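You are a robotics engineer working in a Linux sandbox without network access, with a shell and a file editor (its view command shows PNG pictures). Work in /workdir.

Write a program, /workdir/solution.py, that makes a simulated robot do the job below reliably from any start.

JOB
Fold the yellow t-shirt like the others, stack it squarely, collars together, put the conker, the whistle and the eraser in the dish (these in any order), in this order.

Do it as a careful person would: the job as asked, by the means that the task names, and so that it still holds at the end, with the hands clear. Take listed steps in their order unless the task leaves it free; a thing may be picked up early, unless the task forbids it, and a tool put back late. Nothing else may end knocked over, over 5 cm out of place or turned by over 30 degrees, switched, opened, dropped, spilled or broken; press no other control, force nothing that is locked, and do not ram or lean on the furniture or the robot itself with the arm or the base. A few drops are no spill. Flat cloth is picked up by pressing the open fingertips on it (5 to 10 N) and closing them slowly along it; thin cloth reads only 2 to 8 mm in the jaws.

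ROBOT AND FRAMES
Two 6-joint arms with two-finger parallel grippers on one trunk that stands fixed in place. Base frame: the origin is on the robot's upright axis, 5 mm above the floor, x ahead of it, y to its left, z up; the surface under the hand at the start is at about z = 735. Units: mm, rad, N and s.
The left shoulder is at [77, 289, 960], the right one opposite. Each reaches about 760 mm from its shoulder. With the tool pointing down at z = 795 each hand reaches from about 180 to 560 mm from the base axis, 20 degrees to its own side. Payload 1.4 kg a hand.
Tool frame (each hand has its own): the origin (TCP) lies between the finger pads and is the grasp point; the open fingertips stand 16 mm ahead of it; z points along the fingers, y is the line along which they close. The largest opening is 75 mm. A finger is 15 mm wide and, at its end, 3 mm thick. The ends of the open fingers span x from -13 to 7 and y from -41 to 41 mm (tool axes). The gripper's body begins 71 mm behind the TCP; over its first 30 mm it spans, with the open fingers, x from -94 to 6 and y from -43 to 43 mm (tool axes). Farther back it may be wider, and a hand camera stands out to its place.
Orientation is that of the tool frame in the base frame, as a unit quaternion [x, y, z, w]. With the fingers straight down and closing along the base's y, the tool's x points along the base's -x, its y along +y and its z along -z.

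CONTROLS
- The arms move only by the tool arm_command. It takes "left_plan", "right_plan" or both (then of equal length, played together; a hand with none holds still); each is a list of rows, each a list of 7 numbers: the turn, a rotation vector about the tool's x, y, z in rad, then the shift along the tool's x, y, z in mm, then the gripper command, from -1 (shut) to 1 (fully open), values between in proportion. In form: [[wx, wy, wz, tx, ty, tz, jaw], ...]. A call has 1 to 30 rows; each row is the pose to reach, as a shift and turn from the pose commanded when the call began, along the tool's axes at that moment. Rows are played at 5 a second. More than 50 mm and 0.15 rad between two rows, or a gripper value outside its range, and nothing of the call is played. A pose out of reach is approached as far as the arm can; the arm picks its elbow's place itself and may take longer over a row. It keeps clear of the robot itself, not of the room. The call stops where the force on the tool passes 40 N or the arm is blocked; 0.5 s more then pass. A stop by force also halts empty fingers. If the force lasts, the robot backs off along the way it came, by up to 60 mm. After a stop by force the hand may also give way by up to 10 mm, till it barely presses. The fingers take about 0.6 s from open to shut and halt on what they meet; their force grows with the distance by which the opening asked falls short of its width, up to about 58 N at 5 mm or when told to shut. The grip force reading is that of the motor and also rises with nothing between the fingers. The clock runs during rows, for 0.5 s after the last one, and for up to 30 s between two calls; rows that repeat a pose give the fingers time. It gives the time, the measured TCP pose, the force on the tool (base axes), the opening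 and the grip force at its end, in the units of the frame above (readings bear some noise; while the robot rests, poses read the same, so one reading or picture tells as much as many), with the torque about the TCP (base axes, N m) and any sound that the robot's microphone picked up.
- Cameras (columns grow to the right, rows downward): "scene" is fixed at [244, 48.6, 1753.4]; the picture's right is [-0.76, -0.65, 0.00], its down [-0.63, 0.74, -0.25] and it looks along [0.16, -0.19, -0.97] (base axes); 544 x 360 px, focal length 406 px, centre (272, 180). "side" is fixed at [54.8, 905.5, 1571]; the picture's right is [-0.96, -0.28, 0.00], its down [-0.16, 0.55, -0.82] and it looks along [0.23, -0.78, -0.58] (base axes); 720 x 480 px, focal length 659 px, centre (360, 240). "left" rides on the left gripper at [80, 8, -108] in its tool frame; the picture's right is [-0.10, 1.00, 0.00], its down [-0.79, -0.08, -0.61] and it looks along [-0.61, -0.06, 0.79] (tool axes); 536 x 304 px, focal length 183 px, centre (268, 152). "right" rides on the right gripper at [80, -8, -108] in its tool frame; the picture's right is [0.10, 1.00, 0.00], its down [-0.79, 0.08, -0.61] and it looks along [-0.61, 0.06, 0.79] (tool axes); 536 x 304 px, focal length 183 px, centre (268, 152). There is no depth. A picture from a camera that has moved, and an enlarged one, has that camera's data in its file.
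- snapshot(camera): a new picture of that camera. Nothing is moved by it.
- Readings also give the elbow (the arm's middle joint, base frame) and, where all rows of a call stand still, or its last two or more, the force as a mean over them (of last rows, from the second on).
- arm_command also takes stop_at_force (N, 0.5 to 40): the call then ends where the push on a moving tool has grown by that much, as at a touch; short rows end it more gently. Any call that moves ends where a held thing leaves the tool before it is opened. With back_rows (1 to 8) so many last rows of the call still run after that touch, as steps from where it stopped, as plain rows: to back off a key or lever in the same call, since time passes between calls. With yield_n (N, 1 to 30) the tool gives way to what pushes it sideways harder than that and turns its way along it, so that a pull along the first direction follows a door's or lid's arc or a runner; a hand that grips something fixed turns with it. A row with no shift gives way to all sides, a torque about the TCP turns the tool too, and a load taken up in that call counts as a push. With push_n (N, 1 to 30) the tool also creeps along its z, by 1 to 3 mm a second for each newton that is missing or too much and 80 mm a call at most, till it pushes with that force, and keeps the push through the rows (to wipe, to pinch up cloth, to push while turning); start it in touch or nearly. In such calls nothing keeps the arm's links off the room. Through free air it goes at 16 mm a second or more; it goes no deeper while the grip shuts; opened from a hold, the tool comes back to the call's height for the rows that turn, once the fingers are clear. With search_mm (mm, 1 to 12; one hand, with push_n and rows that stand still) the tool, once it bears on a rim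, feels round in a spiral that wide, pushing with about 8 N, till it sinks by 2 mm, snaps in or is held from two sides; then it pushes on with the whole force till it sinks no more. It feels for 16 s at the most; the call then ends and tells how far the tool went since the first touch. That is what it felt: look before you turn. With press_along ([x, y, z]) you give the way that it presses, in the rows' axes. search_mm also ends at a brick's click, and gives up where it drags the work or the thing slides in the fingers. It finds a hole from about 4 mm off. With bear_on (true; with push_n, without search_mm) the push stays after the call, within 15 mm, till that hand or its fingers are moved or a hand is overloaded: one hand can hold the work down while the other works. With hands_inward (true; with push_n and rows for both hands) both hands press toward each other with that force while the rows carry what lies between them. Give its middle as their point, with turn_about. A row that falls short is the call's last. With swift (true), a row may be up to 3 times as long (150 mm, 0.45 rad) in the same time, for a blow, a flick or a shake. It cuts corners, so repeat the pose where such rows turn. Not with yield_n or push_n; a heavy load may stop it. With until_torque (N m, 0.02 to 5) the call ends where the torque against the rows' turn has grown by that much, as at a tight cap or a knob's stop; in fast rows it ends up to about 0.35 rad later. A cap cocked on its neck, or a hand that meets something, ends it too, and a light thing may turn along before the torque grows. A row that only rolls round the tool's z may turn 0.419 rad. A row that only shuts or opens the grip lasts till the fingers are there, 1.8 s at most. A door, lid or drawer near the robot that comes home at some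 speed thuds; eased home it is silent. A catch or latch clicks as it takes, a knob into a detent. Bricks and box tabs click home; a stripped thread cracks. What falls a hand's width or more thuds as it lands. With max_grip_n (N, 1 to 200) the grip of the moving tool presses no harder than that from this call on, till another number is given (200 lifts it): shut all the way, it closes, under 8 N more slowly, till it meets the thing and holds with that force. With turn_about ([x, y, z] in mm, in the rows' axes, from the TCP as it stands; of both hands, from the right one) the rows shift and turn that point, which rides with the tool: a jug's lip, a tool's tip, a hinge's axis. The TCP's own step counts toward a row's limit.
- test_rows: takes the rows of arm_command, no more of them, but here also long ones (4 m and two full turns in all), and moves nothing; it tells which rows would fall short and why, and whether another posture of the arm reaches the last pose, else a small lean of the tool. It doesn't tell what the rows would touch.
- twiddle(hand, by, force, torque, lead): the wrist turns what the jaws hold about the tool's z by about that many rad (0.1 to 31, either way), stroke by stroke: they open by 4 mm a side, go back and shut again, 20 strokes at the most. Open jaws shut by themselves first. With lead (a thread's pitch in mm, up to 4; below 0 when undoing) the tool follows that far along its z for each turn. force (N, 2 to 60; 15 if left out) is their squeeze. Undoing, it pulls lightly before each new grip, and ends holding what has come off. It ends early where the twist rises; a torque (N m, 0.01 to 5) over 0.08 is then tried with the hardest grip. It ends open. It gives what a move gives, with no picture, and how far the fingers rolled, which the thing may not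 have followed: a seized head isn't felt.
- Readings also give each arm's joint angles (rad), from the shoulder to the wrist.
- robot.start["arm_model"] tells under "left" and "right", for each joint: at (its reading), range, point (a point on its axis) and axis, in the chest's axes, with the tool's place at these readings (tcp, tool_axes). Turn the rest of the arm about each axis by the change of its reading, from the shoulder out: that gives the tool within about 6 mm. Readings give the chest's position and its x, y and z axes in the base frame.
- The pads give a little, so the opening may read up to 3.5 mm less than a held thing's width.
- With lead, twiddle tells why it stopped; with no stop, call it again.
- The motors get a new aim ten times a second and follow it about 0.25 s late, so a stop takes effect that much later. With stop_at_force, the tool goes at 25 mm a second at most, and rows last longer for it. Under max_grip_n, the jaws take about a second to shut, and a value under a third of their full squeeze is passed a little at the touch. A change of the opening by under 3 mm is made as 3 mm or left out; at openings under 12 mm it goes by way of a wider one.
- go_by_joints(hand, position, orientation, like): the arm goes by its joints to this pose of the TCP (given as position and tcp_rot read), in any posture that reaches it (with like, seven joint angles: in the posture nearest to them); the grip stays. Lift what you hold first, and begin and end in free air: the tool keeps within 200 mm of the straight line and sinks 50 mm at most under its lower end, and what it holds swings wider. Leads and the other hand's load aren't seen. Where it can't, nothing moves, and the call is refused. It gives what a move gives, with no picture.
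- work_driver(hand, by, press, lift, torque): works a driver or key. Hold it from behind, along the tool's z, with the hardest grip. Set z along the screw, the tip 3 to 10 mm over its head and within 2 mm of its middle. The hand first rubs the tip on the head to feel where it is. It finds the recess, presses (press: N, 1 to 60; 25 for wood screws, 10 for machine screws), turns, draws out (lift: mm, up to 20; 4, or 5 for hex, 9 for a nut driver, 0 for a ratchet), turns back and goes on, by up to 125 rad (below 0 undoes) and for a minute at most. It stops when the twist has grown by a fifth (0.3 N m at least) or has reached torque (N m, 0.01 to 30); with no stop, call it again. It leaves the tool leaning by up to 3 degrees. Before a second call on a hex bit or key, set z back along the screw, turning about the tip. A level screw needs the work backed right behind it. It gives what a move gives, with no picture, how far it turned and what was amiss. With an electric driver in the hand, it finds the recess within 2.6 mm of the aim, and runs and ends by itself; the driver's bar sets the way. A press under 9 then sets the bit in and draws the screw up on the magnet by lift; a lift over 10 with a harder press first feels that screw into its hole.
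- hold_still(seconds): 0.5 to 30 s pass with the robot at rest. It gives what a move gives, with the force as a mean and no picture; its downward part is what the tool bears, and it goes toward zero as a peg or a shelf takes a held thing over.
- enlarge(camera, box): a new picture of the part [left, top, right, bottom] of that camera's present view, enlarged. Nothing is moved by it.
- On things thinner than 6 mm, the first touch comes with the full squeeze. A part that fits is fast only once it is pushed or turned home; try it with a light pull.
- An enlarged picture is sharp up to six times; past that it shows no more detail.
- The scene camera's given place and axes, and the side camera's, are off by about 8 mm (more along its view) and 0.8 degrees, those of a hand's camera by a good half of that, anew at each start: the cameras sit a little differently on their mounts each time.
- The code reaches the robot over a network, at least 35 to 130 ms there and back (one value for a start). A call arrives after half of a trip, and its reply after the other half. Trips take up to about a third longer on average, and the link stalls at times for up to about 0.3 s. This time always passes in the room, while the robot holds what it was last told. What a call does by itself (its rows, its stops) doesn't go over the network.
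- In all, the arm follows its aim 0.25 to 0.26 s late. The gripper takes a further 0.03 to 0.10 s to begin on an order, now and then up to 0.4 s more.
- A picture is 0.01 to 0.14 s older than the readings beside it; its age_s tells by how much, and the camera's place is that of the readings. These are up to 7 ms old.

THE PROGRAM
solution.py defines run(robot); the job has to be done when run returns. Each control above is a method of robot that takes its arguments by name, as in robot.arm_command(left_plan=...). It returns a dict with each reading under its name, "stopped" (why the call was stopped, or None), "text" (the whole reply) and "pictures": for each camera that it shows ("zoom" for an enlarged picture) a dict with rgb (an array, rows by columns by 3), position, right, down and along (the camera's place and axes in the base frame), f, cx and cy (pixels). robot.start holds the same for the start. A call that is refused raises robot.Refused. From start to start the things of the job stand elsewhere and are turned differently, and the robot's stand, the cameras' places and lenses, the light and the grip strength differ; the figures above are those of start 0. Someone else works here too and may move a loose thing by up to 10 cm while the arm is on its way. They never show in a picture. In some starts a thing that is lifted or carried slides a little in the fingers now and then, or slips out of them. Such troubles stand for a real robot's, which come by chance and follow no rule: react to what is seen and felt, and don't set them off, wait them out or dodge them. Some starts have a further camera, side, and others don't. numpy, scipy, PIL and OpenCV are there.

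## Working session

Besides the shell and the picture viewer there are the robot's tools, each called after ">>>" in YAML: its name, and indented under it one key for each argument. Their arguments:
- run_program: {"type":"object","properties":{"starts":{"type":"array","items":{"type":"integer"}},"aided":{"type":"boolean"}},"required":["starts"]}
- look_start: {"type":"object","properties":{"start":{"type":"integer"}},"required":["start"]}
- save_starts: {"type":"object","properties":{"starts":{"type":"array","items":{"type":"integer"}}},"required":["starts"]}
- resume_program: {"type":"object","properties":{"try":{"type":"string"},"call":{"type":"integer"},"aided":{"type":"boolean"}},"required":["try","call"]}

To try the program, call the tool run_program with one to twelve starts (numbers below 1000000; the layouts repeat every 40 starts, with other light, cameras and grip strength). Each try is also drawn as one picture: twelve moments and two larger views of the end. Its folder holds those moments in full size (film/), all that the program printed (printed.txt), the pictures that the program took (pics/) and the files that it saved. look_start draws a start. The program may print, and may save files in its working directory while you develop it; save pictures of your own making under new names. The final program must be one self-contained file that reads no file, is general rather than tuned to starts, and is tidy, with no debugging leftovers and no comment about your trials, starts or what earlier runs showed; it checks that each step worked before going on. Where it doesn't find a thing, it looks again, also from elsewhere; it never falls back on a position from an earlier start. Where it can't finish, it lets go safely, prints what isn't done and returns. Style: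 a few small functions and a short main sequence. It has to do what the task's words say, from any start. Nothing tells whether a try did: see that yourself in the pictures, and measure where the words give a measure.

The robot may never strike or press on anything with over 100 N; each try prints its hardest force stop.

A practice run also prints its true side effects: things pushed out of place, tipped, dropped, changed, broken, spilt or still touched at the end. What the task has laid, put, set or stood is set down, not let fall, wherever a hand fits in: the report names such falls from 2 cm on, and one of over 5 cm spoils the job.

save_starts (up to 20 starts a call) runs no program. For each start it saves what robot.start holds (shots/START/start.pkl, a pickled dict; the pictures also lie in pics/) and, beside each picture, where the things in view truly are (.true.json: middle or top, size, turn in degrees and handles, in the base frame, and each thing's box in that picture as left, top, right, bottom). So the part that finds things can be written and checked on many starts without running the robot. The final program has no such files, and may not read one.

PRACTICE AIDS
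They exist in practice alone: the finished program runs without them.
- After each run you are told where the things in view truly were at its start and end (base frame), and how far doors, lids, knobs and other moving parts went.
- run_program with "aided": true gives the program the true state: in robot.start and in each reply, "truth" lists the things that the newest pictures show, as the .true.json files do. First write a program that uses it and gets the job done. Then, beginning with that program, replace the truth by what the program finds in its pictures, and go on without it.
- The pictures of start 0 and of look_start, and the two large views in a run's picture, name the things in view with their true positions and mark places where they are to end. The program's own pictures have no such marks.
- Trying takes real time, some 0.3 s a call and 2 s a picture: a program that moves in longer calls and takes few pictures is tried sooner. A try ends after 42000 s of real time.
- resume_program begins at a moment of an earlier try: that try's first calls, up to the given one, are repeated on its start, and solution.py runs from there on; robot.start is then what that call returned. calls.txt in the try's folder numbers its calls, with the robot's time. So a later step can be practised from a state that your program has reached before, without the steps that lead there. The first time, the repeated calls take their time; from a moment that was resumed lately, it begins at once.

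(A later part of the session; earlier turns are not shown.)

View /workdir/view/a.png

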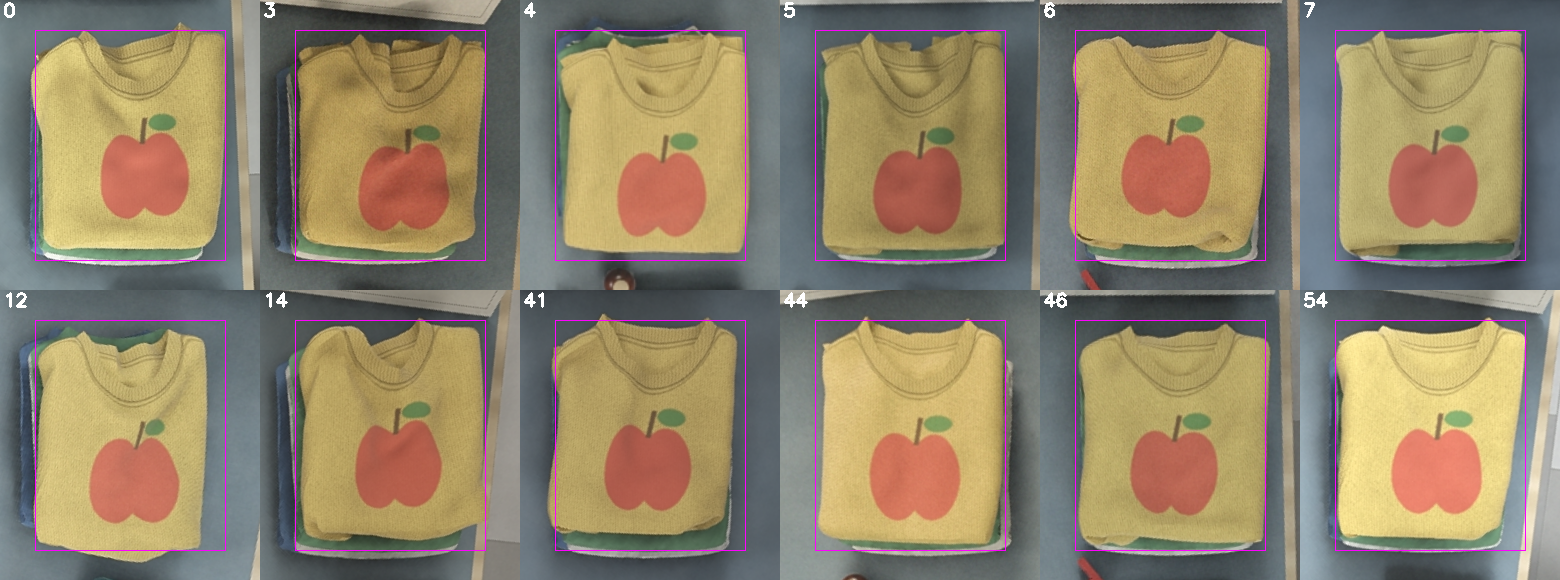

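```bash
cd /workdir && cat dev/p6.py && cat dev/e13.py
```

```text
# ---------------------------------------------------------------- holding cloth

# A place in the shirt's pattern; the tool's heading against the shirt's, its tilt, its cant and its opening;
# how far the hand moves toward the hem as it closes; and the least that the jaws read with all layers in them.
Grip = namedtuple("Grip", "along left heading tilt cant jaw sweep least")
PINCH_FORCE = 7.5


def cloth_pose(scene, arm, cloth, grip):
    """The pose nearest to a grip that is in reach and clear of all else."""
    obstacles, options = scene.obstacles(), []
    tip, cant = cloth.at(grip.along, grip.left, 2), turn(level(cloth.heading + 90) * np.radians(grip.cant))
    for askew, tilt in product(range(-50, 51, 5), range(0, 45, 2)):
        pose = Pose(tip, cant @ tool_axes(cloth.heading + grip.heading + askew, tilt), grip.jaw)
        if arm.reaches(tip, pose.axes, 0.08):
            awkward = abs(askew) / 3 + abs(tilt - grip.tilt) / 2 + max(tilt - 38, 0)
            options.append((2 * min(clearance(pose, obstacles), 8) - awkward, pose))
    return best(options, f"the {arm.hand} hand cannot reach the shirt")


def hover(scene, cloth, lines, grips):
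    """Bring the hands over their grips, and follow the cloth if they see it elsewhere: (cloth, poses)."""
    body = scene.body
    for _ in range(3):
        poses = {hand: cloth_pose(scene, arm, cloth, grips[hand]) for hand, arm in body.arms.items()}
        get_ready(body)
        body.swing(**{hand: arm.above(poses[hand], 130) for hand, arm in body.arms.items()})
        seen = relocate([scene.eyes.look(hand) for hand in HANDS], lines, cloth) or cloth
        if all(distance(seen.at(*grip[:2]), cloth.at(*grip[:2])) < 25 for grip in grips.values()):
            return cloth, poses
        cloth = seen
    raise Trouble("the shirt does not stay in one place")


def close_on(body, cloth, grips, poses, force):
    """Press the open fingertips on the cloth, close them slowly along it, and ease off."""
    paths = {}
    for hand, pose in poses.items():
        sweep = -grips[hand].sweep * level(cloth.heading)
        paths[hand] = [body.arms[hand].above(pose, 3),
                       *(Pose(pose.tip + part * sweep, pose.axes, (1 - part) * pose.jaw, force)
                         for part in (*np.linspace(0, 1, 7), 1))]
    try:
        body.glide(80, **paths)
    except Slipped:
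        body.glide(80, **{hand: path[-1:] * 4 for hand, path in paths.items()})
    body.glide(**{hand: body.arms[hand].above(body.arms[hand].goal, 3) for hand in poses})


def pinch(scene, cloth, lines, grips):
    """Take hold of the cloth with both hands; a hand that got too little of it tries again."""
    body = scene.body
    cloth, poses = hover(scene, cloth, lines, grips)
    for count in range(3):
        body.glide(200, **{hand: body.arms[hand].above(pose, 12 if count else 40) for hand, pose in poses.items()})
        close_on(body, cloth, grips, poses, PINCH_FORCE + count)
        poses = {hand: pose for hand, pose in poses.items()
                 if body.arms[hand].gap < (grips[hand].least if count < 2 else EMPTY)}
        if not poses:
            return cloth
        body.glide(**{hand: [pose._replace(jaw=jaw, press=PINCH_FORCE / 2) for jaw in np.linspace(0, pose.jaw, 4)]
                      for hand, pose in poses.items()})
        poses = {hand: pose._replace(jaw=min(pose.jaw + 10, OPEN)) for hand, pose in poses.items()}
    raise Trouble("the fingers got no hold of the shirt")


def carry_cloth(body, speed, *pairs):
    body.follow(speed, *pairs)
    if min(body.left.gap, body.right.gap) < EMPTY:
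        raise Slipped("the shirt slipped out of the fingers")


def release(body):
    """Open both hands a little and draw them back along the fingers, then up."""
    paths = {}
    for hand, arm in body.arms.items():
        pose = arm.goal._replace(jaw=25)
        back = arm.leaned(pose.tip - 35 * pose.axes[:, 2], pose.axes)
        paths[hand] = [pose, pose, back, arm.leaned(back.tip + 90 * UP - 20 * level(arm.bearing(back.tip)), back.axes)]
    body.glide(100, **paths)
    get_ready(body, ["right"])
    park(body)


# ---------------------------------------------------------------- the fold across

CROSS_FOLD = 230  # from the hem
HANG = 208  # how far the doubled shirt hangs below the hands
SIDE_GRIPS = {hand: Grip(CROSS_FOLD, 142 * side, 85, 15, 0, 50, 0, EMPTY) for hand, side in SIDE.items()}
EDGE_GRIPS = {"left": Grip(CROSS_FOLD + 14, 92, 0, 32, 0, 55, 0, 3), "right": Grip(425, 77, 90, 30, 0, 62, 25, 3)}
DOUBLED = mirrored([(CROSS_FOLD, 167), *SHIRT[1:5], (398, 166), (438, 166), *SHIRT[7:12]])
DOUBLED_LINES = {("yellow", "table"): dotted(DOUBLED, 6), ("print", "yellow"): dotted(APPLE, 10)}


def covered(doubled, points):
    along, left, _ = doubled.local(points).T
    return (along > CROSS_FOLD - 50) & (along < 495) & (abs(left) < 290)


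def plan_doubled(scene, floor, places):
    """Where to lay the shirt doubled, with its collar to the right: on free table, in easy reach of both hands."""
    left, right, options = scene.body.left, scene.body.right, []
    footprint = np.array(list(product(range(CROSS_FOLD, 490, 15), range(-100, 261, 20), [0])))
    shoulder = EDGE_GRIPS["right"]
    for x, y, heading in product(range(440, 621, 10), range(-60, 241, 10), range(-100, -49, 10)):
        doubled = Frame(Frame(np.array([x, y, scene.height]), heading).at(-shoulder.along, -shoulder.left), heading)
        first, last = (doubled.at(along, SIDE_GRIPS["right"].left) for along in (CROSS_FOLD + HANG, CROSS_FOLD))
        strains = [2 * (right.stretch(doubled.at(*shoulder[:2])) - 595), right.stretch(last) - 620, 2 * (285 - last[0]),
                   2 * (285 - first[0]), left.stretch(doubled.at(*EDGE_GRIPS["left"][:2])) - 490]
        in_the_way = sum(covered(doubled, thing.core) for thing in scene.things)
        no_room = max(15 * in_the_way - np.sum(~covered(doubled, places + [0, 15, 0])), 0)
        cost = np.sum(np.maximum(strains, 0) ** 2) / 40 + 4 * np.sum(floor.room_at(doubled.world(footprint)) == 0)
        options.append((y / 100 - abs(heading + 80) / 10 - cost - 25 * in_the_way - 6 * no_room, doubled))
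    return best(options, "there is no room for folding")


def make_room(scene, shirt):
    """Choose the place for the doubled shirt, and set aside the small things that lie there."""
    floor = Floor(scene, shirt)
    grid = np.array(list(product(range(270, 500, 20), range(-400, 200, 20), [scene.height])))
    places = grid[(floor.room_at(grid) > 28) & (shirt.local(grid)[:, 1] < -290)]
    doubled = plan_doubled(scene, floor, places)
    places = places[~covered(doubled, places + [0, 15, 0])]
    merits = (np.minimum(floor.room_at(places), 45) / 3 + np.minimum(distance(places, scene.pile.origin), 220) / 8
              - distance(places, scene.dish.origin) / 100)
    for count in range(6):
        in_the_way = [thing for thing in scene.loose() if covered(doubled, thing.core)]
        if not in_the_way or not len(places):
            break
        attempt(scene, put_aside, in_the_way[count % len(in_the_way)], list(zip(places, merits)))
        scene.survey()
    return doubled


def bring_near(scene, shirt):
    """Slide the shirt with the left fingertips till the right hand reaches its side."""
    body, left = scene.body, scene.body.left
    for _ in range(3):
        too_far = body.right.stretch(shirt.at(*SIDE_GRIPS["right"][:2])) - 632
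        if too_far < 0:
            break
        start, shift = shirt.at(170, -110, 2), (1.25 * too_far + 30) * level(-125)
        first, last = (left.leaned(tip, tool_axes(left.bearing(start)), OPEN) for tip in (start, start + shift))
        get_ready(body, ["left"])
        body.glide(200, left=left.above(first, 40))
        body.glide(80, left=[left.above(first, 3), first._replace(press=5), last._replace(press=5), last,
                             left.above(last, 60)])
        park(body)
        expected = Frame(shirt.origin + 0.8 * shift, shirt.heading)
        shirt = relocate([scene.eyes.look("scene")], SHIRT_LINES, expected) or expected
    return shirt


def fold_across(scene, shirt, doubled):
    """Lift the shirt by its middle, so that it hangs double, and lay it down with the hem half underneath."""
    body = scene.body
    shirt = pinch(scene, shirt, SHIRT_LINES, SIDE_GRIPS)
    askew = {hand: heading_of(-arm.goal.axes[:, 0]) - shirt.heading for hand, arm in body.arms.items()}

    def pair(frame, along, height, lean):
        headings = {"left": max(frame.heading + askew["left"], -40), "right": max(frame.heading + askew["right"], 70)}
        return {hand: arm.leaned(frame.at(along, SIDE_GRIPS[hand].left, height), tool_axes(headings[hand]), by=lean)
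                for hand, arm in body.arms.items()}

    collar = CROSS_FOLD + HANG + 16
    start, end = Frame(shirt.at(CROSS_FOLD, 0), shirt.heading), Frame(doubled.at(collar, 0), doubled.heading)
    last = pair(doubled, CROSS_FOLD + 14, 10, 38)
    last["right"] = body.right.above(last["right"], lowest(last["right"].axes))
    carry_cloth(body, 160, pair(start, 0, 110, 50), *(pair(frame, 0, HANG + 45, 65) for frame in start.toward(end, 5)))
    carry_cloth(body, 110, pair(end, 0, HANG, 65), pair(end, 80 - HANG, 80, 55), last)
    release(body)
    seen = (relocate([scene.eyes.close_up(doubled.at(335, 0), 290)], DOUBLED_LINES, doubled)
            or relocate(list(look_round(scene.eyes, ["left"])), DOUBLED_LINES, doubled))
    if not seen:
        raise Trouble("the fold across did not come out flat")
    return seen


# ---------------------------------------------------------------- the sides, folded under on the pile

FOLDED_HEIGHT = 44.0
# The left hand's way over the pile: toward the collar, to the left, and above the pile's top.
WAY = np.array([(-87.0, 155, 340), (-87, -85, 170), (-91, 20, 88), (-95, 80, 28)])
FULL_STRETCH = 775.0


def edge_pair(body, frame, span, height, roll):
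    """The hands on the left edge's fold line; the left one rolls about that line, so its pleat isn't twisted."""
    left, tip, tilt = body.left, frame.at(0, 0, height), EDGE_GRIPS["left"].tilt
    rolled = [turn(level(frame.heading) * np.radians(-angle)) @ tool_axes(frame.heading, tilt)
              for angle in np.arange(roll, 92, 2)]
    stretched = turn(UP * np.radians(left.bearing(tip) - frame.heading + 90 - tilt)) @ rolled[-1]
    axes = next((axes for axes in rolled if left.reaches(tip, axes, 0.08)), stretched if roll > 50 else rolled[0])
    aloft = np.clip((height - 120) / 110, 0, 1)
    return {"left": left.leaned(tip, axes),
            "right": body.right.leaned(frame.at(span, -17, height + 6 * aloft), tool_axes(frame.heading + 80, 14 + 12 * aloft))}


def fold_onto_pile(scene, doubled):
    """Hang the doubled shirt from its left edge, trail its right side onto the pile, and come back over it."""
    body, left, right, pile = scene.body, scene.body.left, scene.body.right, scene.pile
    pinch(scene, doubled, DOUBLED_LINES, EDGE_GRIPS)
    span, way = distance(left.goal.tip, right.goal.tip) + 4, WAY + PILE.height * UP
    while left.stretch(pile.world(way[1])) > FULL_STRETCH and way[1, 1] < -40:
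        way[1] += [0, 2, 0.7]
    start = Frame(np.r_[left.goal.tip[:2], scene.height], doubled.heading)
    over = [Frame(pile.at(along, across), pile.heading) for along, across, _ in way]
    flight = [edge_pair(body, frame, span, way[0, 2] + 10, 15 * k) for k, frame in enumerate(start.toward(over[0], 5))]
    laying = [edge_pair(body, frame, span, height, 60) for frame, height in zip(over, way[:, 2])]
    carry_cloth(body, 150, edge_pair(body, start, span, 110, 0), *flight[:-1], laying[0])
    carry_cloth(body, 100, laying[1])
    carry_cloth(body, 100, *laying[2:])
    parted = right.goal._replace(jaw=14)
    body.glide(60, right=[parted, parted, right.leaned(parted.tip + 40 * level(pile.heading), parted.axes)])
    release(body)
    scene.pile_height += FOLDED_HEIGHT


def lies_square(scene):
    """Whether the folded shirt's edges are seen within 25 mm of the pile's."""
    picture = scene.eyes.close_up(scene.pile.at(0, 0, scene.pile_height), 230)
    blobs = [blob for blob in picture.blobs("yellow", scene.height + PILE.height + FOLDED_HEIGHT / 2)
             if distance(blob.core, scene.pile.origin) < 150]
    if not blobs:
        return False
    points = scene.pile.local(blobs[0].points)[:, :2]
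    edges = np.array([points.max(axis=0), -points.min(axis=0)])
    return np.abs(edges - [PILE.length / 2 + 4, PILE.width / 2 + 4]).max() < 25


def run(robot):
    scene = Scene(robot)
    steps = ["folding and stacking the t-shirt", "putting the conker, the whistle and the eraser in the dish"]
    try:
        shirt = calibrate(scene.body, scene.eyes)
        scene.height = shirt.origin[2]
        scene.survey(THING_COUNT)
        place = make_room(scene, shirt)
        doubled = fold_across(scene, bring_near(scene, shirt), place)
        scene.survey()
        fold_onto_pile(scene, doubled)
        if not lies_square(scene):
            print("Not done: the t-shirt is on the pile, but its edges are not seen to lie square with it.")
        del steps[0]
        fill_dish(scene)
    except (Trouble, robot.Refused) as trouble:
        print(f"Not done: {', and '.join(steps)}; {trouble}.")
        with suppress(Trouble, robot.Refused):
            let_go(scene)
            for hand in HANDS[::-1]:
                park(scene.body, [hand])

class V: tight=10; dz=-10; off=-23; bias=1; dish=0; dip=-10; now=0; S={}
A,B,C=dict(S=dict(cant=4)),dict(S=dict(cant=8)),dict(S=dict(cant=6,along=422,jaw=70,sweep=29))
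VARIANTS={3:A,6:A,41:A,54:A,5:B,12:B,44:B,7:B,14:C,4:C,46:C,0:C}
def edge_pair(body, frame, span, height, roll):
    left, tip, tilt = body.left, frame.at(0, 0, height), EDGE_GRIPS["left"].tilt
    rolled = [turn(level(frame.heading) * np.radians(-angle)) @ tool_axes(frame.heading, tilt) for angle in np.arange(roll, 92, 2)]
    stretched = turn(UP * np.radians(left.bearing(tip) - frame.heading + 90 - tilt)) @ rolled[-1]
    axes = next((axes for axes in rolled if left.reaches(tip, axes, 0.08)), stretched if roll > 50 else rolled[0])
    aloft = np.clip((height - 120) / 110, 0, 1)
    return {"left": left.leaned(tip, axes), "right": body.right.leaned(frame.at(np.sqrt(span**2-(V.now*aloft)**2), V.off, height + V.now * aloft), tool_axes(frame.heading + 80, 14 + 12 * aloft))}
def state(body,frame,tag,pic=True):
    if X.fake: return
    F=Frame(body.left.tip,frame.heading); rep=zoom('side' if 'side' in X.cams else 'scene',(body.left.tip+body.right.tip)/2-[0,0,130],240,tag if pic else None)
    t=[t for t in (rep or {}).get('truth',[]) if t['name']=='yellow t-shirt']; I=lambda p:str(np.round(p).astype(int).tolist()).replace(' ','')
    print('ST',tag,I(F.local(body.right.tip)),t and I(F.local(np.array(t[0]['own_corners']))[[0,1]])); return t and F.local(np.array(t[0]['own_corners']))[1][1]>5
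def fold_onto_pile(scene, doubled):
    body, left, right, pile = scene.body, scene.body.left, scene.body.right, scene.pile
    pinch(scene, doubled, DOUBLED_LINES, EDGE_GRIPS)
    span, way = distance(left.goal.tip, right.goal.tip)+V.tight, WAY + PILE.height * UP + [V.bias,-6,0]
    while left.stretch(pile.world(way[1])) > FULL_STRETCH and way[1, 1] < -40:
        way[1] += [0, 2, 0.7]
    start = Frame(np.r_[left.goal.tip[:2], scene.height], doubled.heading)
    over = [Frame(pile.at(along, across), pile.heading) for along, across, _ in way]
    V.now=V.dip
    flight = [edge_pair(body, frame, span, way[0, 2] + 10, 15 * k) for k, frame in enumerate(start.toward(over[0], 5))]
    body.follow(150, edge_pair(body, start, span, 110, 0),edge_pair(body, start, span, 230, 0), flight[0])
    body.follow(150, *flight[1:])
    V.now=V.dz
    laying = [edge_pair(body, frame, span, height, 60) for frame, height in zip(over, way[:, 2])]
    body.follow(60, laying[0], laying[0]); bad=state(body,pile,'b')
    body.follow(100, laying[1])
    body.follow(100, *laying[2:]); print('HOLD',left.gap,right.gap,Frame(left.tip,pile.heading).local(right.tip).round())
    parted = right.goal._replace(jaw=14)
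    body.glide(60, right=[parted, parted, right.leaned(parted.tip + (44-V.tight) * level(pile.heading), parted.axes)])
    release(body)
    scene.pile_height += FOLDED_HEIGHT
def pat(scene):
    body,arm=scene.body,scene.body.right; get_ready(body,['right']); path=[]
    for along in(-75,-25,30):
        tip=scene.pile.at(along,-28,PILE.height+22); pose=arm.leaned(tip,tool_axes(scene.pile.heading,30),60)
        path+=[arm.above(pose,45),pose,pose._replace(press=3),pose,arm.above(pose,45)]
    body.swing(right=arm.above(path[0],60)); body.glide(100,right=path+[arm.above(path[-1],60)]); park(body)
def experiment(robot):
    for k,v in VARIANTS.get(X.id,{}).items(): setattr(V,k,v)
    print(V.S); EDGE_GRIPS['right']=Grip(425, 77, 90, 30, 0, 62, 25, 3)._replace(**V.S)
    def sq(scene):
        pat(scene)
        if not X.fake: zoom('side',scene.pile.at(0,0,60),160,'pat'); report('pat',zoom('scene',scene.pile.at(0,0,60),170,'pat'),scene.pile); top_view(scene,'top2')
        return True
    globals()['lies_square']=sq
    if not V.dish and not X.fake: globals()['fill_dish']=lambda s:None
    main(robot)
```

```bash
cd /workdir && cat dev/p1.py && cat dev/e9.py dev/x0.py && cat mk.sh tools/dry.sh
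```

```text
"""Fold the yellow t-shirt, stack it on the pile, then put the three small things in the dish.

Units are mm, N and s; headings and tilts are in degrees. A hand's place is that of its fingertips.
"""
from collections import namedtuple
from contextlib import suppress
from itertools import chain, product

import cv2
import numpy as np
from scipy.spatial import cKDTree
from scipy.spatial.transform import Rotation


class Trouble(Exception):
    """A step could not be done."""


class Slipped(Trouble):
    """A move ended as something slid out of the fingers."""


# ---------------------------------------------------------------- arms

HANDS = ("left", "right")
SIDE = {"left": 1, "right": -1}
MOUNT = {hand: np.array([60.0, 300.0 * side, 960.0]) for hand, side in SIDE.items()}
UP = np.array([0.0, 0.0, 1.0])
TIP = np.array([4.0, 0.0, 16.0])  # the fingertips, from the TCP in the tool's axes
BOOM = np.array([76.0, 0.0, -124.0])  # the hand's camera, from the fingertips
OPEN = 75.0
EMPTY, THIN = 0.8, 8.0  # shut jaws read less than this with nothing, and with no more than cloth, in them
JOINT_MIN = np.array([-2.5, -1.5, 0.5, -1.5, 0.08, -2.02])
JOINT_MAX = np.array([2.5, 2.0, 3.0, 1.5, 3.06, 2.02])
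JOINT_LAG = np.radians([0.22, 0.9, 0.58, 0.62, 0.48, 0.4])  # friction makes a joint trail by this
JOINT_STIFFNESS = np.array([80e3, 80e3, 80e3, 10e3, 10e3, 10e3])  # N mm / rad

Pose = namedtuple("Pose", "tip axes jaw press", defaults=(None, 0.0))


def unit(vector):
    return vector / np.linalg.norm(vector)


def distance(one, other):
    return np.linalg.norm(one - other, axis=-1)


def turn(vector):
    return Rotation.from_rotvec(vector).as_matrix()


def turn_of(matrix):
    return Rotation.from_matrix(matrix).as_rotvec()


def level(heading):
    return np.array([np.cos(np.radians(heading)), np.sin(np.radians(heading)), 0.0])


def heading_of(vector):
    return np.degrees(np.arctan2(vector[1], vector[0]))


def tool_axes(heading, tilt=0.0):
    """Fingers down, leaning by tilt toward heading, and closing across it."""
    return turn(UP * np.radians(heading)) @ turn([0, -np.radians(tilt), 0]) @ np.diag([-1.0, 1.0, -1.0])


def tilt_of(axes):
    return np.degrees(np.arccos(-axes[2, 2]))


def forward(hand, joints):
    """The fingertips, the tool's axes and the Jacobian at these six joint angles."""
    side = SIDE[hand]
    links = [(0, 0, 0), (20, 0, 0), (0, 0, 264), (245, 0, 60), (74, 0, 0), (0, 0, 0)]
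    hinges = np.array([(0, 0, -side), (0, 1, 0), (0, 1, 0), (0, 1, 0), (0, 0, side), (-side, 0, 0)])
    place, frame, places, pins = MOUNT[hand], np.eye(3), [], []
    for link, hinge, angle in zip(links, hinges, joints - np.pi / 2 * np.array([0, 0, 1, 0, 1, 0])):
        place = place + frame @ link
        places.append(place)
        pins.append(frame @ hinge)
        frame = frame @ turn(hinge * angle)
    axes = frame @ [[0, 0, 1], [0, 1, 0], [-1, 0, 0]]
    tip = place + axes @ (TIP + [44, 0, 166.3])
    return tip, axes, np.vstack([np.cross(pins, tip - np.array(places)).T, np.transpose(pins)])


def inverse(hand, tip, axes):
    """The joint angles for a pose; one out of reach gives angles outside the joints' ranges."""
    wrist = tip - axes @ (TIP + [44, 0, 166.3]) - MOUNT[hand]
    out, fingers = unit(wrist * [1, 1, 0]), axes[:, 2]
    swivel = np.arcsin(np.clip(fingers @ np.cross(UP, out), -1, 1))
    pitch = (np.arctan2(fingers @ out, fingers[2]) + 1) % (2 * np.pi) - 1
    ahead, above = wrist @ out - 20 - 74 * np.sin(pitch), wrist[2] - 74 * np.cos(pitch)
    upper, fore = 264.0, 252.2
    bend = np.arccos(np.clip((ahead**2 + above**2 - upper**2 - fore**2) / (2 * upper * fore), -1, 1))
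    shoulder = np.arctan2(ahead, above) - np.arctan2(fore * np.sin(bend), upper + fore * np.cos(bend))
    elbow = bend + np.arctan2(60, 245)
    unrolled = np.cos(pitch) * out - np.sin(pitch) * UP
    roll = np.arctan2(np.cross(unrolled, axes[:, 0]) @ fingers, unrolled @ axes[:, 0])
    side = SIDE[hand]
    return np.array([-side * np.arctan2(out[1], out[0]), shoulder, elbow, pitch - shoulder - elbow,
                     np.pi / 2 + side * swivel, -side * roll])


class Arm:
    """One arm: where it is sent, and how far its joints and its camera are off their readings."""

    def __init__(self, hand, readings):
        self.hand = hand
        self.offsets = np.zeros(6)
        self.lag = np.zeros(6)
        self.jaw = readings[hand + "_finger_gap"]
        self.read(readings)
        self.halt()

    def halt(self):
        self.command, self.joints, self.press = (self.tcp, self.tcp_axes), self.measured, 0.0

    def read(self, readings):
        self.measured = np.delete(readings[self.hand + "_joint angles"], 2)
        self.tcp = np.array(readings[self.hand + "_position"], float)
        self.tcp_axes = Rotation.from_quat(readings[self.hand + "_tcp_rot"]).as_matrix()
        self.gap = readings[self.hand + "_finger_gap"]

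    @property
    def goal(self):
        return Pose(*forward(self.hand, self.joints + self.offsets)[:2], self.jaw, self.press)

    @property
    def tip(self):
        return forward(self.hand, self.measured + self.offsets)[0]

    def bearing(self, point):
        return heading_of(point - MOUNT[self.hand])

    def stretch(self, point):
        return np.linalg.norm((point - MOUNT[self.hand])[:2])

    def solve(self, tip, axes):
        return inverse(self.hand, tip, axes) - self.offsets

    def reaches(self, tip, axes, spare=0.05):
        joints = self.solve(tip, axes)
        return bool(np.all(joints > JOINT_MIN + spare) and np.all(joints < JOINT_MAX - spare))

    def leaned(self, tip, axes, jaw=None, by=0):
        """The pose with the tool leaned outward by an angle, or as near to that as the reach allows."""
        for angle in sorted(range(-60, 102, 2), key=lambda angle: abs(angle - by)):
            leaning = turn(level(self.bearing(tip) - 90) * np.radians(angle)) @ axes
            if self.reaches(tip, leaning, 0.08):
                return Pose(tip, leaning, jaw)
        raise Trouble(f"the {self.hand} hand cannot reach {np.round(tip)}")

    def above(self, pose, height):
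        return self.leaned(pose.tip + height * UP, pose.axes, pose.jaw)

    def straight(self, start, end, count):
        """Steps (six joints, jaw, press) along a straight line."""
        twist, steps = turn_of(end.axes @ start.axes.T), []
        for part in np.arange(1, count + 1) / count:
            tip, jaw, press = (start[k] + part * (end[k] - start[k]) for k in (0, 2, 3))
            axes = turn(part * twist) @ start.axes
            if not self.reaches(tip, axes, 0.0):
                axes = self.leaned(tip, axes).axes
            steps.append(np.r_[self.solve(tip, axes), jaw, press])
        return steps

    def commands(self, steps):
        """For each step the TCP pose to command, which makes up for friction and adds the press."""
        joints, lag, commands = self.joints, self.lag, []
        for step in steps:
            lag = np.clip(lag + np.clip((step[:6] - joints) / 0.006, -1, 1), -1, 1)
            joints = step[:6]
            give = -forward(self.hand, joints)[2][2] * step[7] / JOINT_STIFFNESS
            aim = np.clip(joints + lag * JOINT_LAG + give, JOINT_MIN, JOINT_MAX)
            tip, axes, _ = forward(self.hand, aim)
            commands.append((tip - axes @ TIP, axes, lag, step))
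        return commands

    def rows(self, commands):
        origin, frame = self.command
        return [np.r_[turn_of(frame.T @ axes), frame.T @ (tcp - origin),
                      np.clip(2 * step[6] / OPEN - 1, -1, 1)].tolist() for tcp, axes, _, step in commands]

    def sent(self, command):
        *self.command, self.lag, step = command
        self.joints, self.jaw, self.press = step[:6], step[6], step[7]


class Body:
    """Both arms, moved together."""

    def __init__(self, robot):
        self.robot = robot
        self.arms = {hand: Arm(hand, robot.start) for hand in HANDS}
        self.left, self.right = self.arms.values()

    def read(self, readings):
        for arm in self.arms.values():
            arm.read(readings)

    def glide(self, speed=120.0, **paths):
        """Move each named hand straight through its poses (one, or a list), in step with the other."""
        paths = {hand: path if isinstance(path, list) else [path] for hand, path in paths.items()}
        last = {hand: self.arms[hand].goal for hand in paths}
        steps = {hand: [] for hand in paths}
        for poses in zip(*paths.values()):
            ends = {hand: pose if pose.jaw is not None else pose._replace(jaw=last[hand].jaw)
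                    for hand, pose in zip(paths, poses)}
            seconds = max(max(np.linalg.norm(end.tip - last[hand].tip) / speed, abs(end.press - last[hand].press) / 12,
                              np.linalg.norm(turn_of(end.axes @ last[hand].axes.T)) / 0.6)
                          for hand, end in ends.items())
            for hand, end in ends.items():
                steps[hand] += self.arms[hand].straight(last[hand], end, int(5 * seconds) + 1)
            last = ends
        self.play(steps)

    def follow(self, speed, *pairs):
        """Move both hands through pairs of poses."""
        self.glide(speed, **{hand: [pair[hand] for pair in pairs] for hand in HANDS})

    def swing(self, **poses):
        """Move each named hand to a pose by its joints, through free air."""
        spans = {}
        for hand, pose in poses.items():
            arm = self.arms[hand]
            if np.linalg.norm(arm.tip - arm.goal.tip) > 25:
                self.regain(arm)
            jaw = arm.jaw if pose.jaw is None else pose.jaw
            spans[hand] = np.r_[arm.joints, arm.jaw, 0], np.r_[arm.solve(pose.tip, pose.axes), jaw, 0]
        count = max(int(np.abs(end - start)[:6].max() / 0.1) + 1 for start, end in spans.values())
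        self.play({hand: np.linspace(*span, count + 1)[1:] for hand, span in spans.items()})

    def play(self, steps):
        """Play joint steps, halving any that is too long for one row."""
        arms = [self.arms[hand] for hand in steps]
        steps = [[np.r_[arm.joints, arm.jaw, arm.press], *steps[arm.hand]] for arm in arms]
        for _ in range(8):
            commands = [arm.commands(own[1:]) for arm, own in zip(arms, steps)]
            too_long = {k for arm, own in zip(arms, commands) for k, (a, b) in enumerate(zip([arm.command] + own, own))
                        if np.linalg.norm(b[0] - a[0]) > 48 or np.linalg.norm(turn_of(b[1] @ a[1].T)) > 0.14}
            if not too_long:
                break
            for k in sorted(too_long, reverse=True):
                for own in steps:
                    own.insert(k + 1, (own[k] + own[k + 1]) / 2)
        for first in range(0, len(commands[0]), 30):
            self.send(arms, [own[first:first + 30] for own in commands])

    def send(self, arms, commands):
        reply = self.robot.arm_command(**{arm.hand + "_plan": arm.rows(own) for arm, own in zip(arms, commands)})
        self.read(reply)
        for arm, own in zip(arms, commands):
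            arm.sent(own[-1])
            if reply["stopped"]:
                arm.halt()
        if reply["stopped"]:
            raise (Slipped if "left the tool" in reply["stopped"] else Trouble)(f"a move {reply['stopped']}")
        for arm in arms:
            if any(key.startswith(arm.hand + " hand out of reach") for key in reply):
                short = distance(arm.tip, arm.goal.tip)
                self.regain(arm)
                if short > 25:
                    raise Trouble(f"the {arm.hand} hand fell short of its goal")

    def regain(self, arm):
        """Give an arm whose commanded pose is in doubt a known one again: the pose that it is in."""
        with suppress(self.robot.Refused):
            reply = self.robot.go_by_joints(hand=arm.hand, position=arm.tcp.tolist(),
                                            orientation=Rotation.from_matrix(arm.tcp_axes).as_quat().tolist(),
                                            like=np.insert(arm.measured, 2, 0).tolist())
            arm.halt()
            self.read(reply)

def experiment(robot): main(robot)

import sys,pickle,traceback
np.set_printoptions(precision=1,suppress=True,linewidth=200)
class X: pass
def truth_all(robot):
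    T={}
    for c in('scene','side'):
        if c in X.cams:
            for t in robot.snapshot(camera=c).get('truth',[]): T[t['name']]=t
    return T
def true_shirt(T):
    t=T['yellow t-shirt']; c=np.array(t['own_corners']); o=(c[0]+c[1])/2; o[2]=T['conker']['foot_top_z'][0]
    return Frame(o,heading_of(np.array(t['neck'])-o))
def zoom(cam,P,rad,tag=None):
    if cam not in X.cams: return
    c=X.cams[cam]; d=np.asarray(P)-c['position']; z=d@c['along']; u,v=c['cx']+c['f']*(d@c['right'])/z,c['cy']+c['f']*(d@c['down'])/z
    r=rad*c['f']/z; H,W=c['rgb'].shape[:2]; r=min(r,H/2-1,W/3-1); u=np.clip(u,1.5*r,W-1.5*r); v=np.clip(v,r,H-r)
    try: rep=X.robot.enlarge(camera=cam,box=[int(u-1.5*r),int(v-r),int(u+1.5*r),int(v+r)])
    except X.robot.Refused as e: print('zoom refused',e); return
    if tag: cv2.imwrite(f'x_{tag}_{cam}.png',rep['pictures']['zoom']['rgb'][...,::-1])
    return rep
def snap(cam,tag):
    if cam=='side' and cam not in X.cams: return
    rep=X.robot.snapshot(camera=cam); cv2.imwrite(f'x_{tag}_{cam}.png',rep['pictures'][cam]['rgb'][...,::-1]); return rep
def report(tag,rep,F):
    for t in (rep or {}).get('truth',[]):
        if t['name']=='yellow t-shirt':
            print('SHIRT',tag,'corners',F.local(np.array(t['own_corners'])).round().astype(int).tolist(),'neck',F.local(np.array(t['neck'])).round(),'top',round(t['top_z']-F.origin[2]),'open',t.get('lies_open'),'size',t.get('size')); pickle.dump(rep['truth'],open(tag+'.pkl','wb')); return t
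def wrap(name,before=None,after=None):
    f=globals()[name]
    def g(*a,**k):
        if before: before(*a,**k)
        r=f(*a,**k)
        if after: after(r,*a,**k)
        return r
    globals()[name]=g
def top_view(scene,tag='top'):
    pic=X.eyes.close_up(scene.pile.at(0,0,70),230); ch=Chart(Frame(scene.pile.at(0,0,78),scene.pile.heading),160,150,1.0)
    im=np.uint8(pic.sample(pic.rgb,ch.points)).transpose(1,0,2)[::-1,::-1,::-1].copy()
    cv2.rectangle(im,(150-95,160-115),(150+95,160+115),(255,0,255),1); cv2.imwrite(f'x_{tag}.png',im)
    L=scene.pile.local(next(pic.blobs('yellow',scene.height+81)).points); print('FINAL',L.min(0)[:2].round(),L.max(0)[:2].round(),np.ptp(L,axis=0)[:2].round())
def instrument():
    global spot_shirt,register,adjust,relocate,lies_square
    X.n=X.c=0
    def cal0(body,eyes): X.body,X.eyes=body,eyes
    def cal(shirt,body,eyes):
        if X.fake: return
        X.T=truth_all(X.robot); pickle.dump(list(X.T.values()),open('first.pkl','wb'))
        try: X.true=true_shirt(X.T)
        except KeyError: X.true=shirt
        print('CAL',shirt.origin-X.true.origin,round(shirt.heading-X.true.heading,1),np.degrees(body.left.offsets),np.degrees(body.right.offsets))
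    wrap('calibrate',cal0,cal)
    wrap('plan_doubled',None,lambda h,scene,fl,pl:print('PLAN',h.at(425,77)[:2].round(),h.heading,'rS',round(X.body.right.stretch(h.at(425,77))),'block',sum(covered(h,t.core) for t in scene.things),'places',np.sum(~covered(h,pl+[0,15,0]))))
    wrap('look_round',lambda *a:None)
    if X.fake:
        X.T=truth_all(X.robot); spot_shirt=lambda p:true_shirt(X.T); register=lambda *a:(); adjust=lambda e,s,v:s; lies_square=lambda s:True
        real=relocate; relocate=lambda p,l,f:real(p,l,f) if l is DISH_LINES else f
        return
    fits=[]; wrap('fit_outline',None,lambda r,*a:fits.append(r[0]))
    def rel(r,p,l,f):
        name,at=('dish',(0,0)) if l is DISH_LINES else ('shirt',(230,0)) if l is SHIRT_LINES else ('half',(335,85))
        print('SEEN',name,p[0].camera[0],round(max(fits)*12/sum(map(len,l.values())),1),r and f.local(r.at(*at))[:2].round(),r and round(r.heading-f.heading)); fits.clear()
    wrap('relocate',None,rel)
    def closed(r,body,cloth,grips,poses,force):
        for h,p in poses.items(): print('PINCH',h,body.arms[h].gap,round(heading_of(-p.axes[:,0])-cloth.heading),round(tilt_of(p.axes))); X.n+=1; X.pics and snap(h,'p%d'%X.n)
    wrap('close_on',None,closed)
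    def carried(r,body,*a):
        X.c+=1; tag=['2hang',None,'6hang','7over',None][X.c-1]
        if not tag: print('HOLD',body.left.gap,body.right.gap)
        elif X.pics: zoom('side' if 'side' in X.cams else 'scene',(body.left.tip+body.right.tip)/2*[1,1,0]+[0,0,900],260,tag)
    wrap('carry_cloth',None,carried)
    wrap('fold_across',None,lambda h,*a:report('half',zoom('scene',h.at(335,0),290,'3half'),h))
    def stacked(r,scene,h): zoom('side',scene.pile.at(0,0,60),160,'9end'); report('end',zoom('scene',scene.pile.at(0,0,60),170,'9end'),scene.pile); top_view(scene)
    wrap('fold_onto_pile',None,stacked)
    def appr(r,scene,thing,hands): X.grasp=r; print('THING',r[1].hand[0],thing.core[:2].round(),round(thing.length),round(thing.width),(r[0].core-thing.core)[:2].round(),'h',round(heading_of(-r[2].axes[:,0])),r[3])
    wrap('approach',None,appr)
    real_take=take
    def logged_take(*a):
        X.grasp=None
        try: return real_take(*a)
        finally:
            if X.grasp: _,arm,pose,_=X.grasp; print('GOT',arm.gap,((arm.tip-pose.tip)@pose.axes).round()); X.n+=1; (X.pics or arm.gap<THIN) and snap(arm.hand,'g%d'%X.n)
    globals()['take']=logged_take
    wrap('fill_dish',None,lambda r,scene:zoom('scene',scene.dish.origin,90,'dish'))
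main=run
def run(robot):
    X.fake=type(robot).__name__=='Fake'
    if not X.fake: sys.stdout=open('out.txt','w',buffering=1)
    X.robot=robot; X.cams=robot.start['pictures']; X.id=start_id(robot); X.pics=True; keep=dict(globals())
    try: instrument(); experiment(robot)
    except Exception: traceback.print_exc(file=sys.stdout)
    sys.stdout=sys.__stdout__; globals().update(keep)
#!/bin/bash
cd /workdir; cat dev/p1.py dev/p2.py dev/p[3-9].py dev/keys.py dev/x0.py "$@" > solution.py
#!/bin/bash
cd /workdir; (python3 tools/fake.py 0 1 2 3 4 5 6 7 8 9 > /tmp/f1.txt 2>&1 & python3 tools/fake.py 10 11 12 13 14 15 16 17 18 19 > /tmp/f2.txt 2>&1; wait); cat /tmp/f1.txt /tmp/f2.txt | python3 -c "
import sys,re,collections
R=collections.defaultdict(dict)
for l in sys.stdin:
    l=l.strip()
    if l.startswith('START'): s=int(l.split()[1]); continue
    m=re.match(r'!!(ARMS|BEAM|TABLE) ([a-z_ <>]*) (-?\d+) ([a-zA-Z12]+(?: [a-zA-Z][a-zA-Z12]*)?)',l)
    if m: k=m[1]+' '+m[2]+': '+m[4]; R[k][s]=min(R[k].get(s,99),int(m[3]))
    elif re.search(r'!!|Trouble:|Error|Trying|${1:-XXX}',l): R[l[:90]][s]=R[l[:90]].get(s,0)+1
for k,v in R.items(): print(k,v)
"
```

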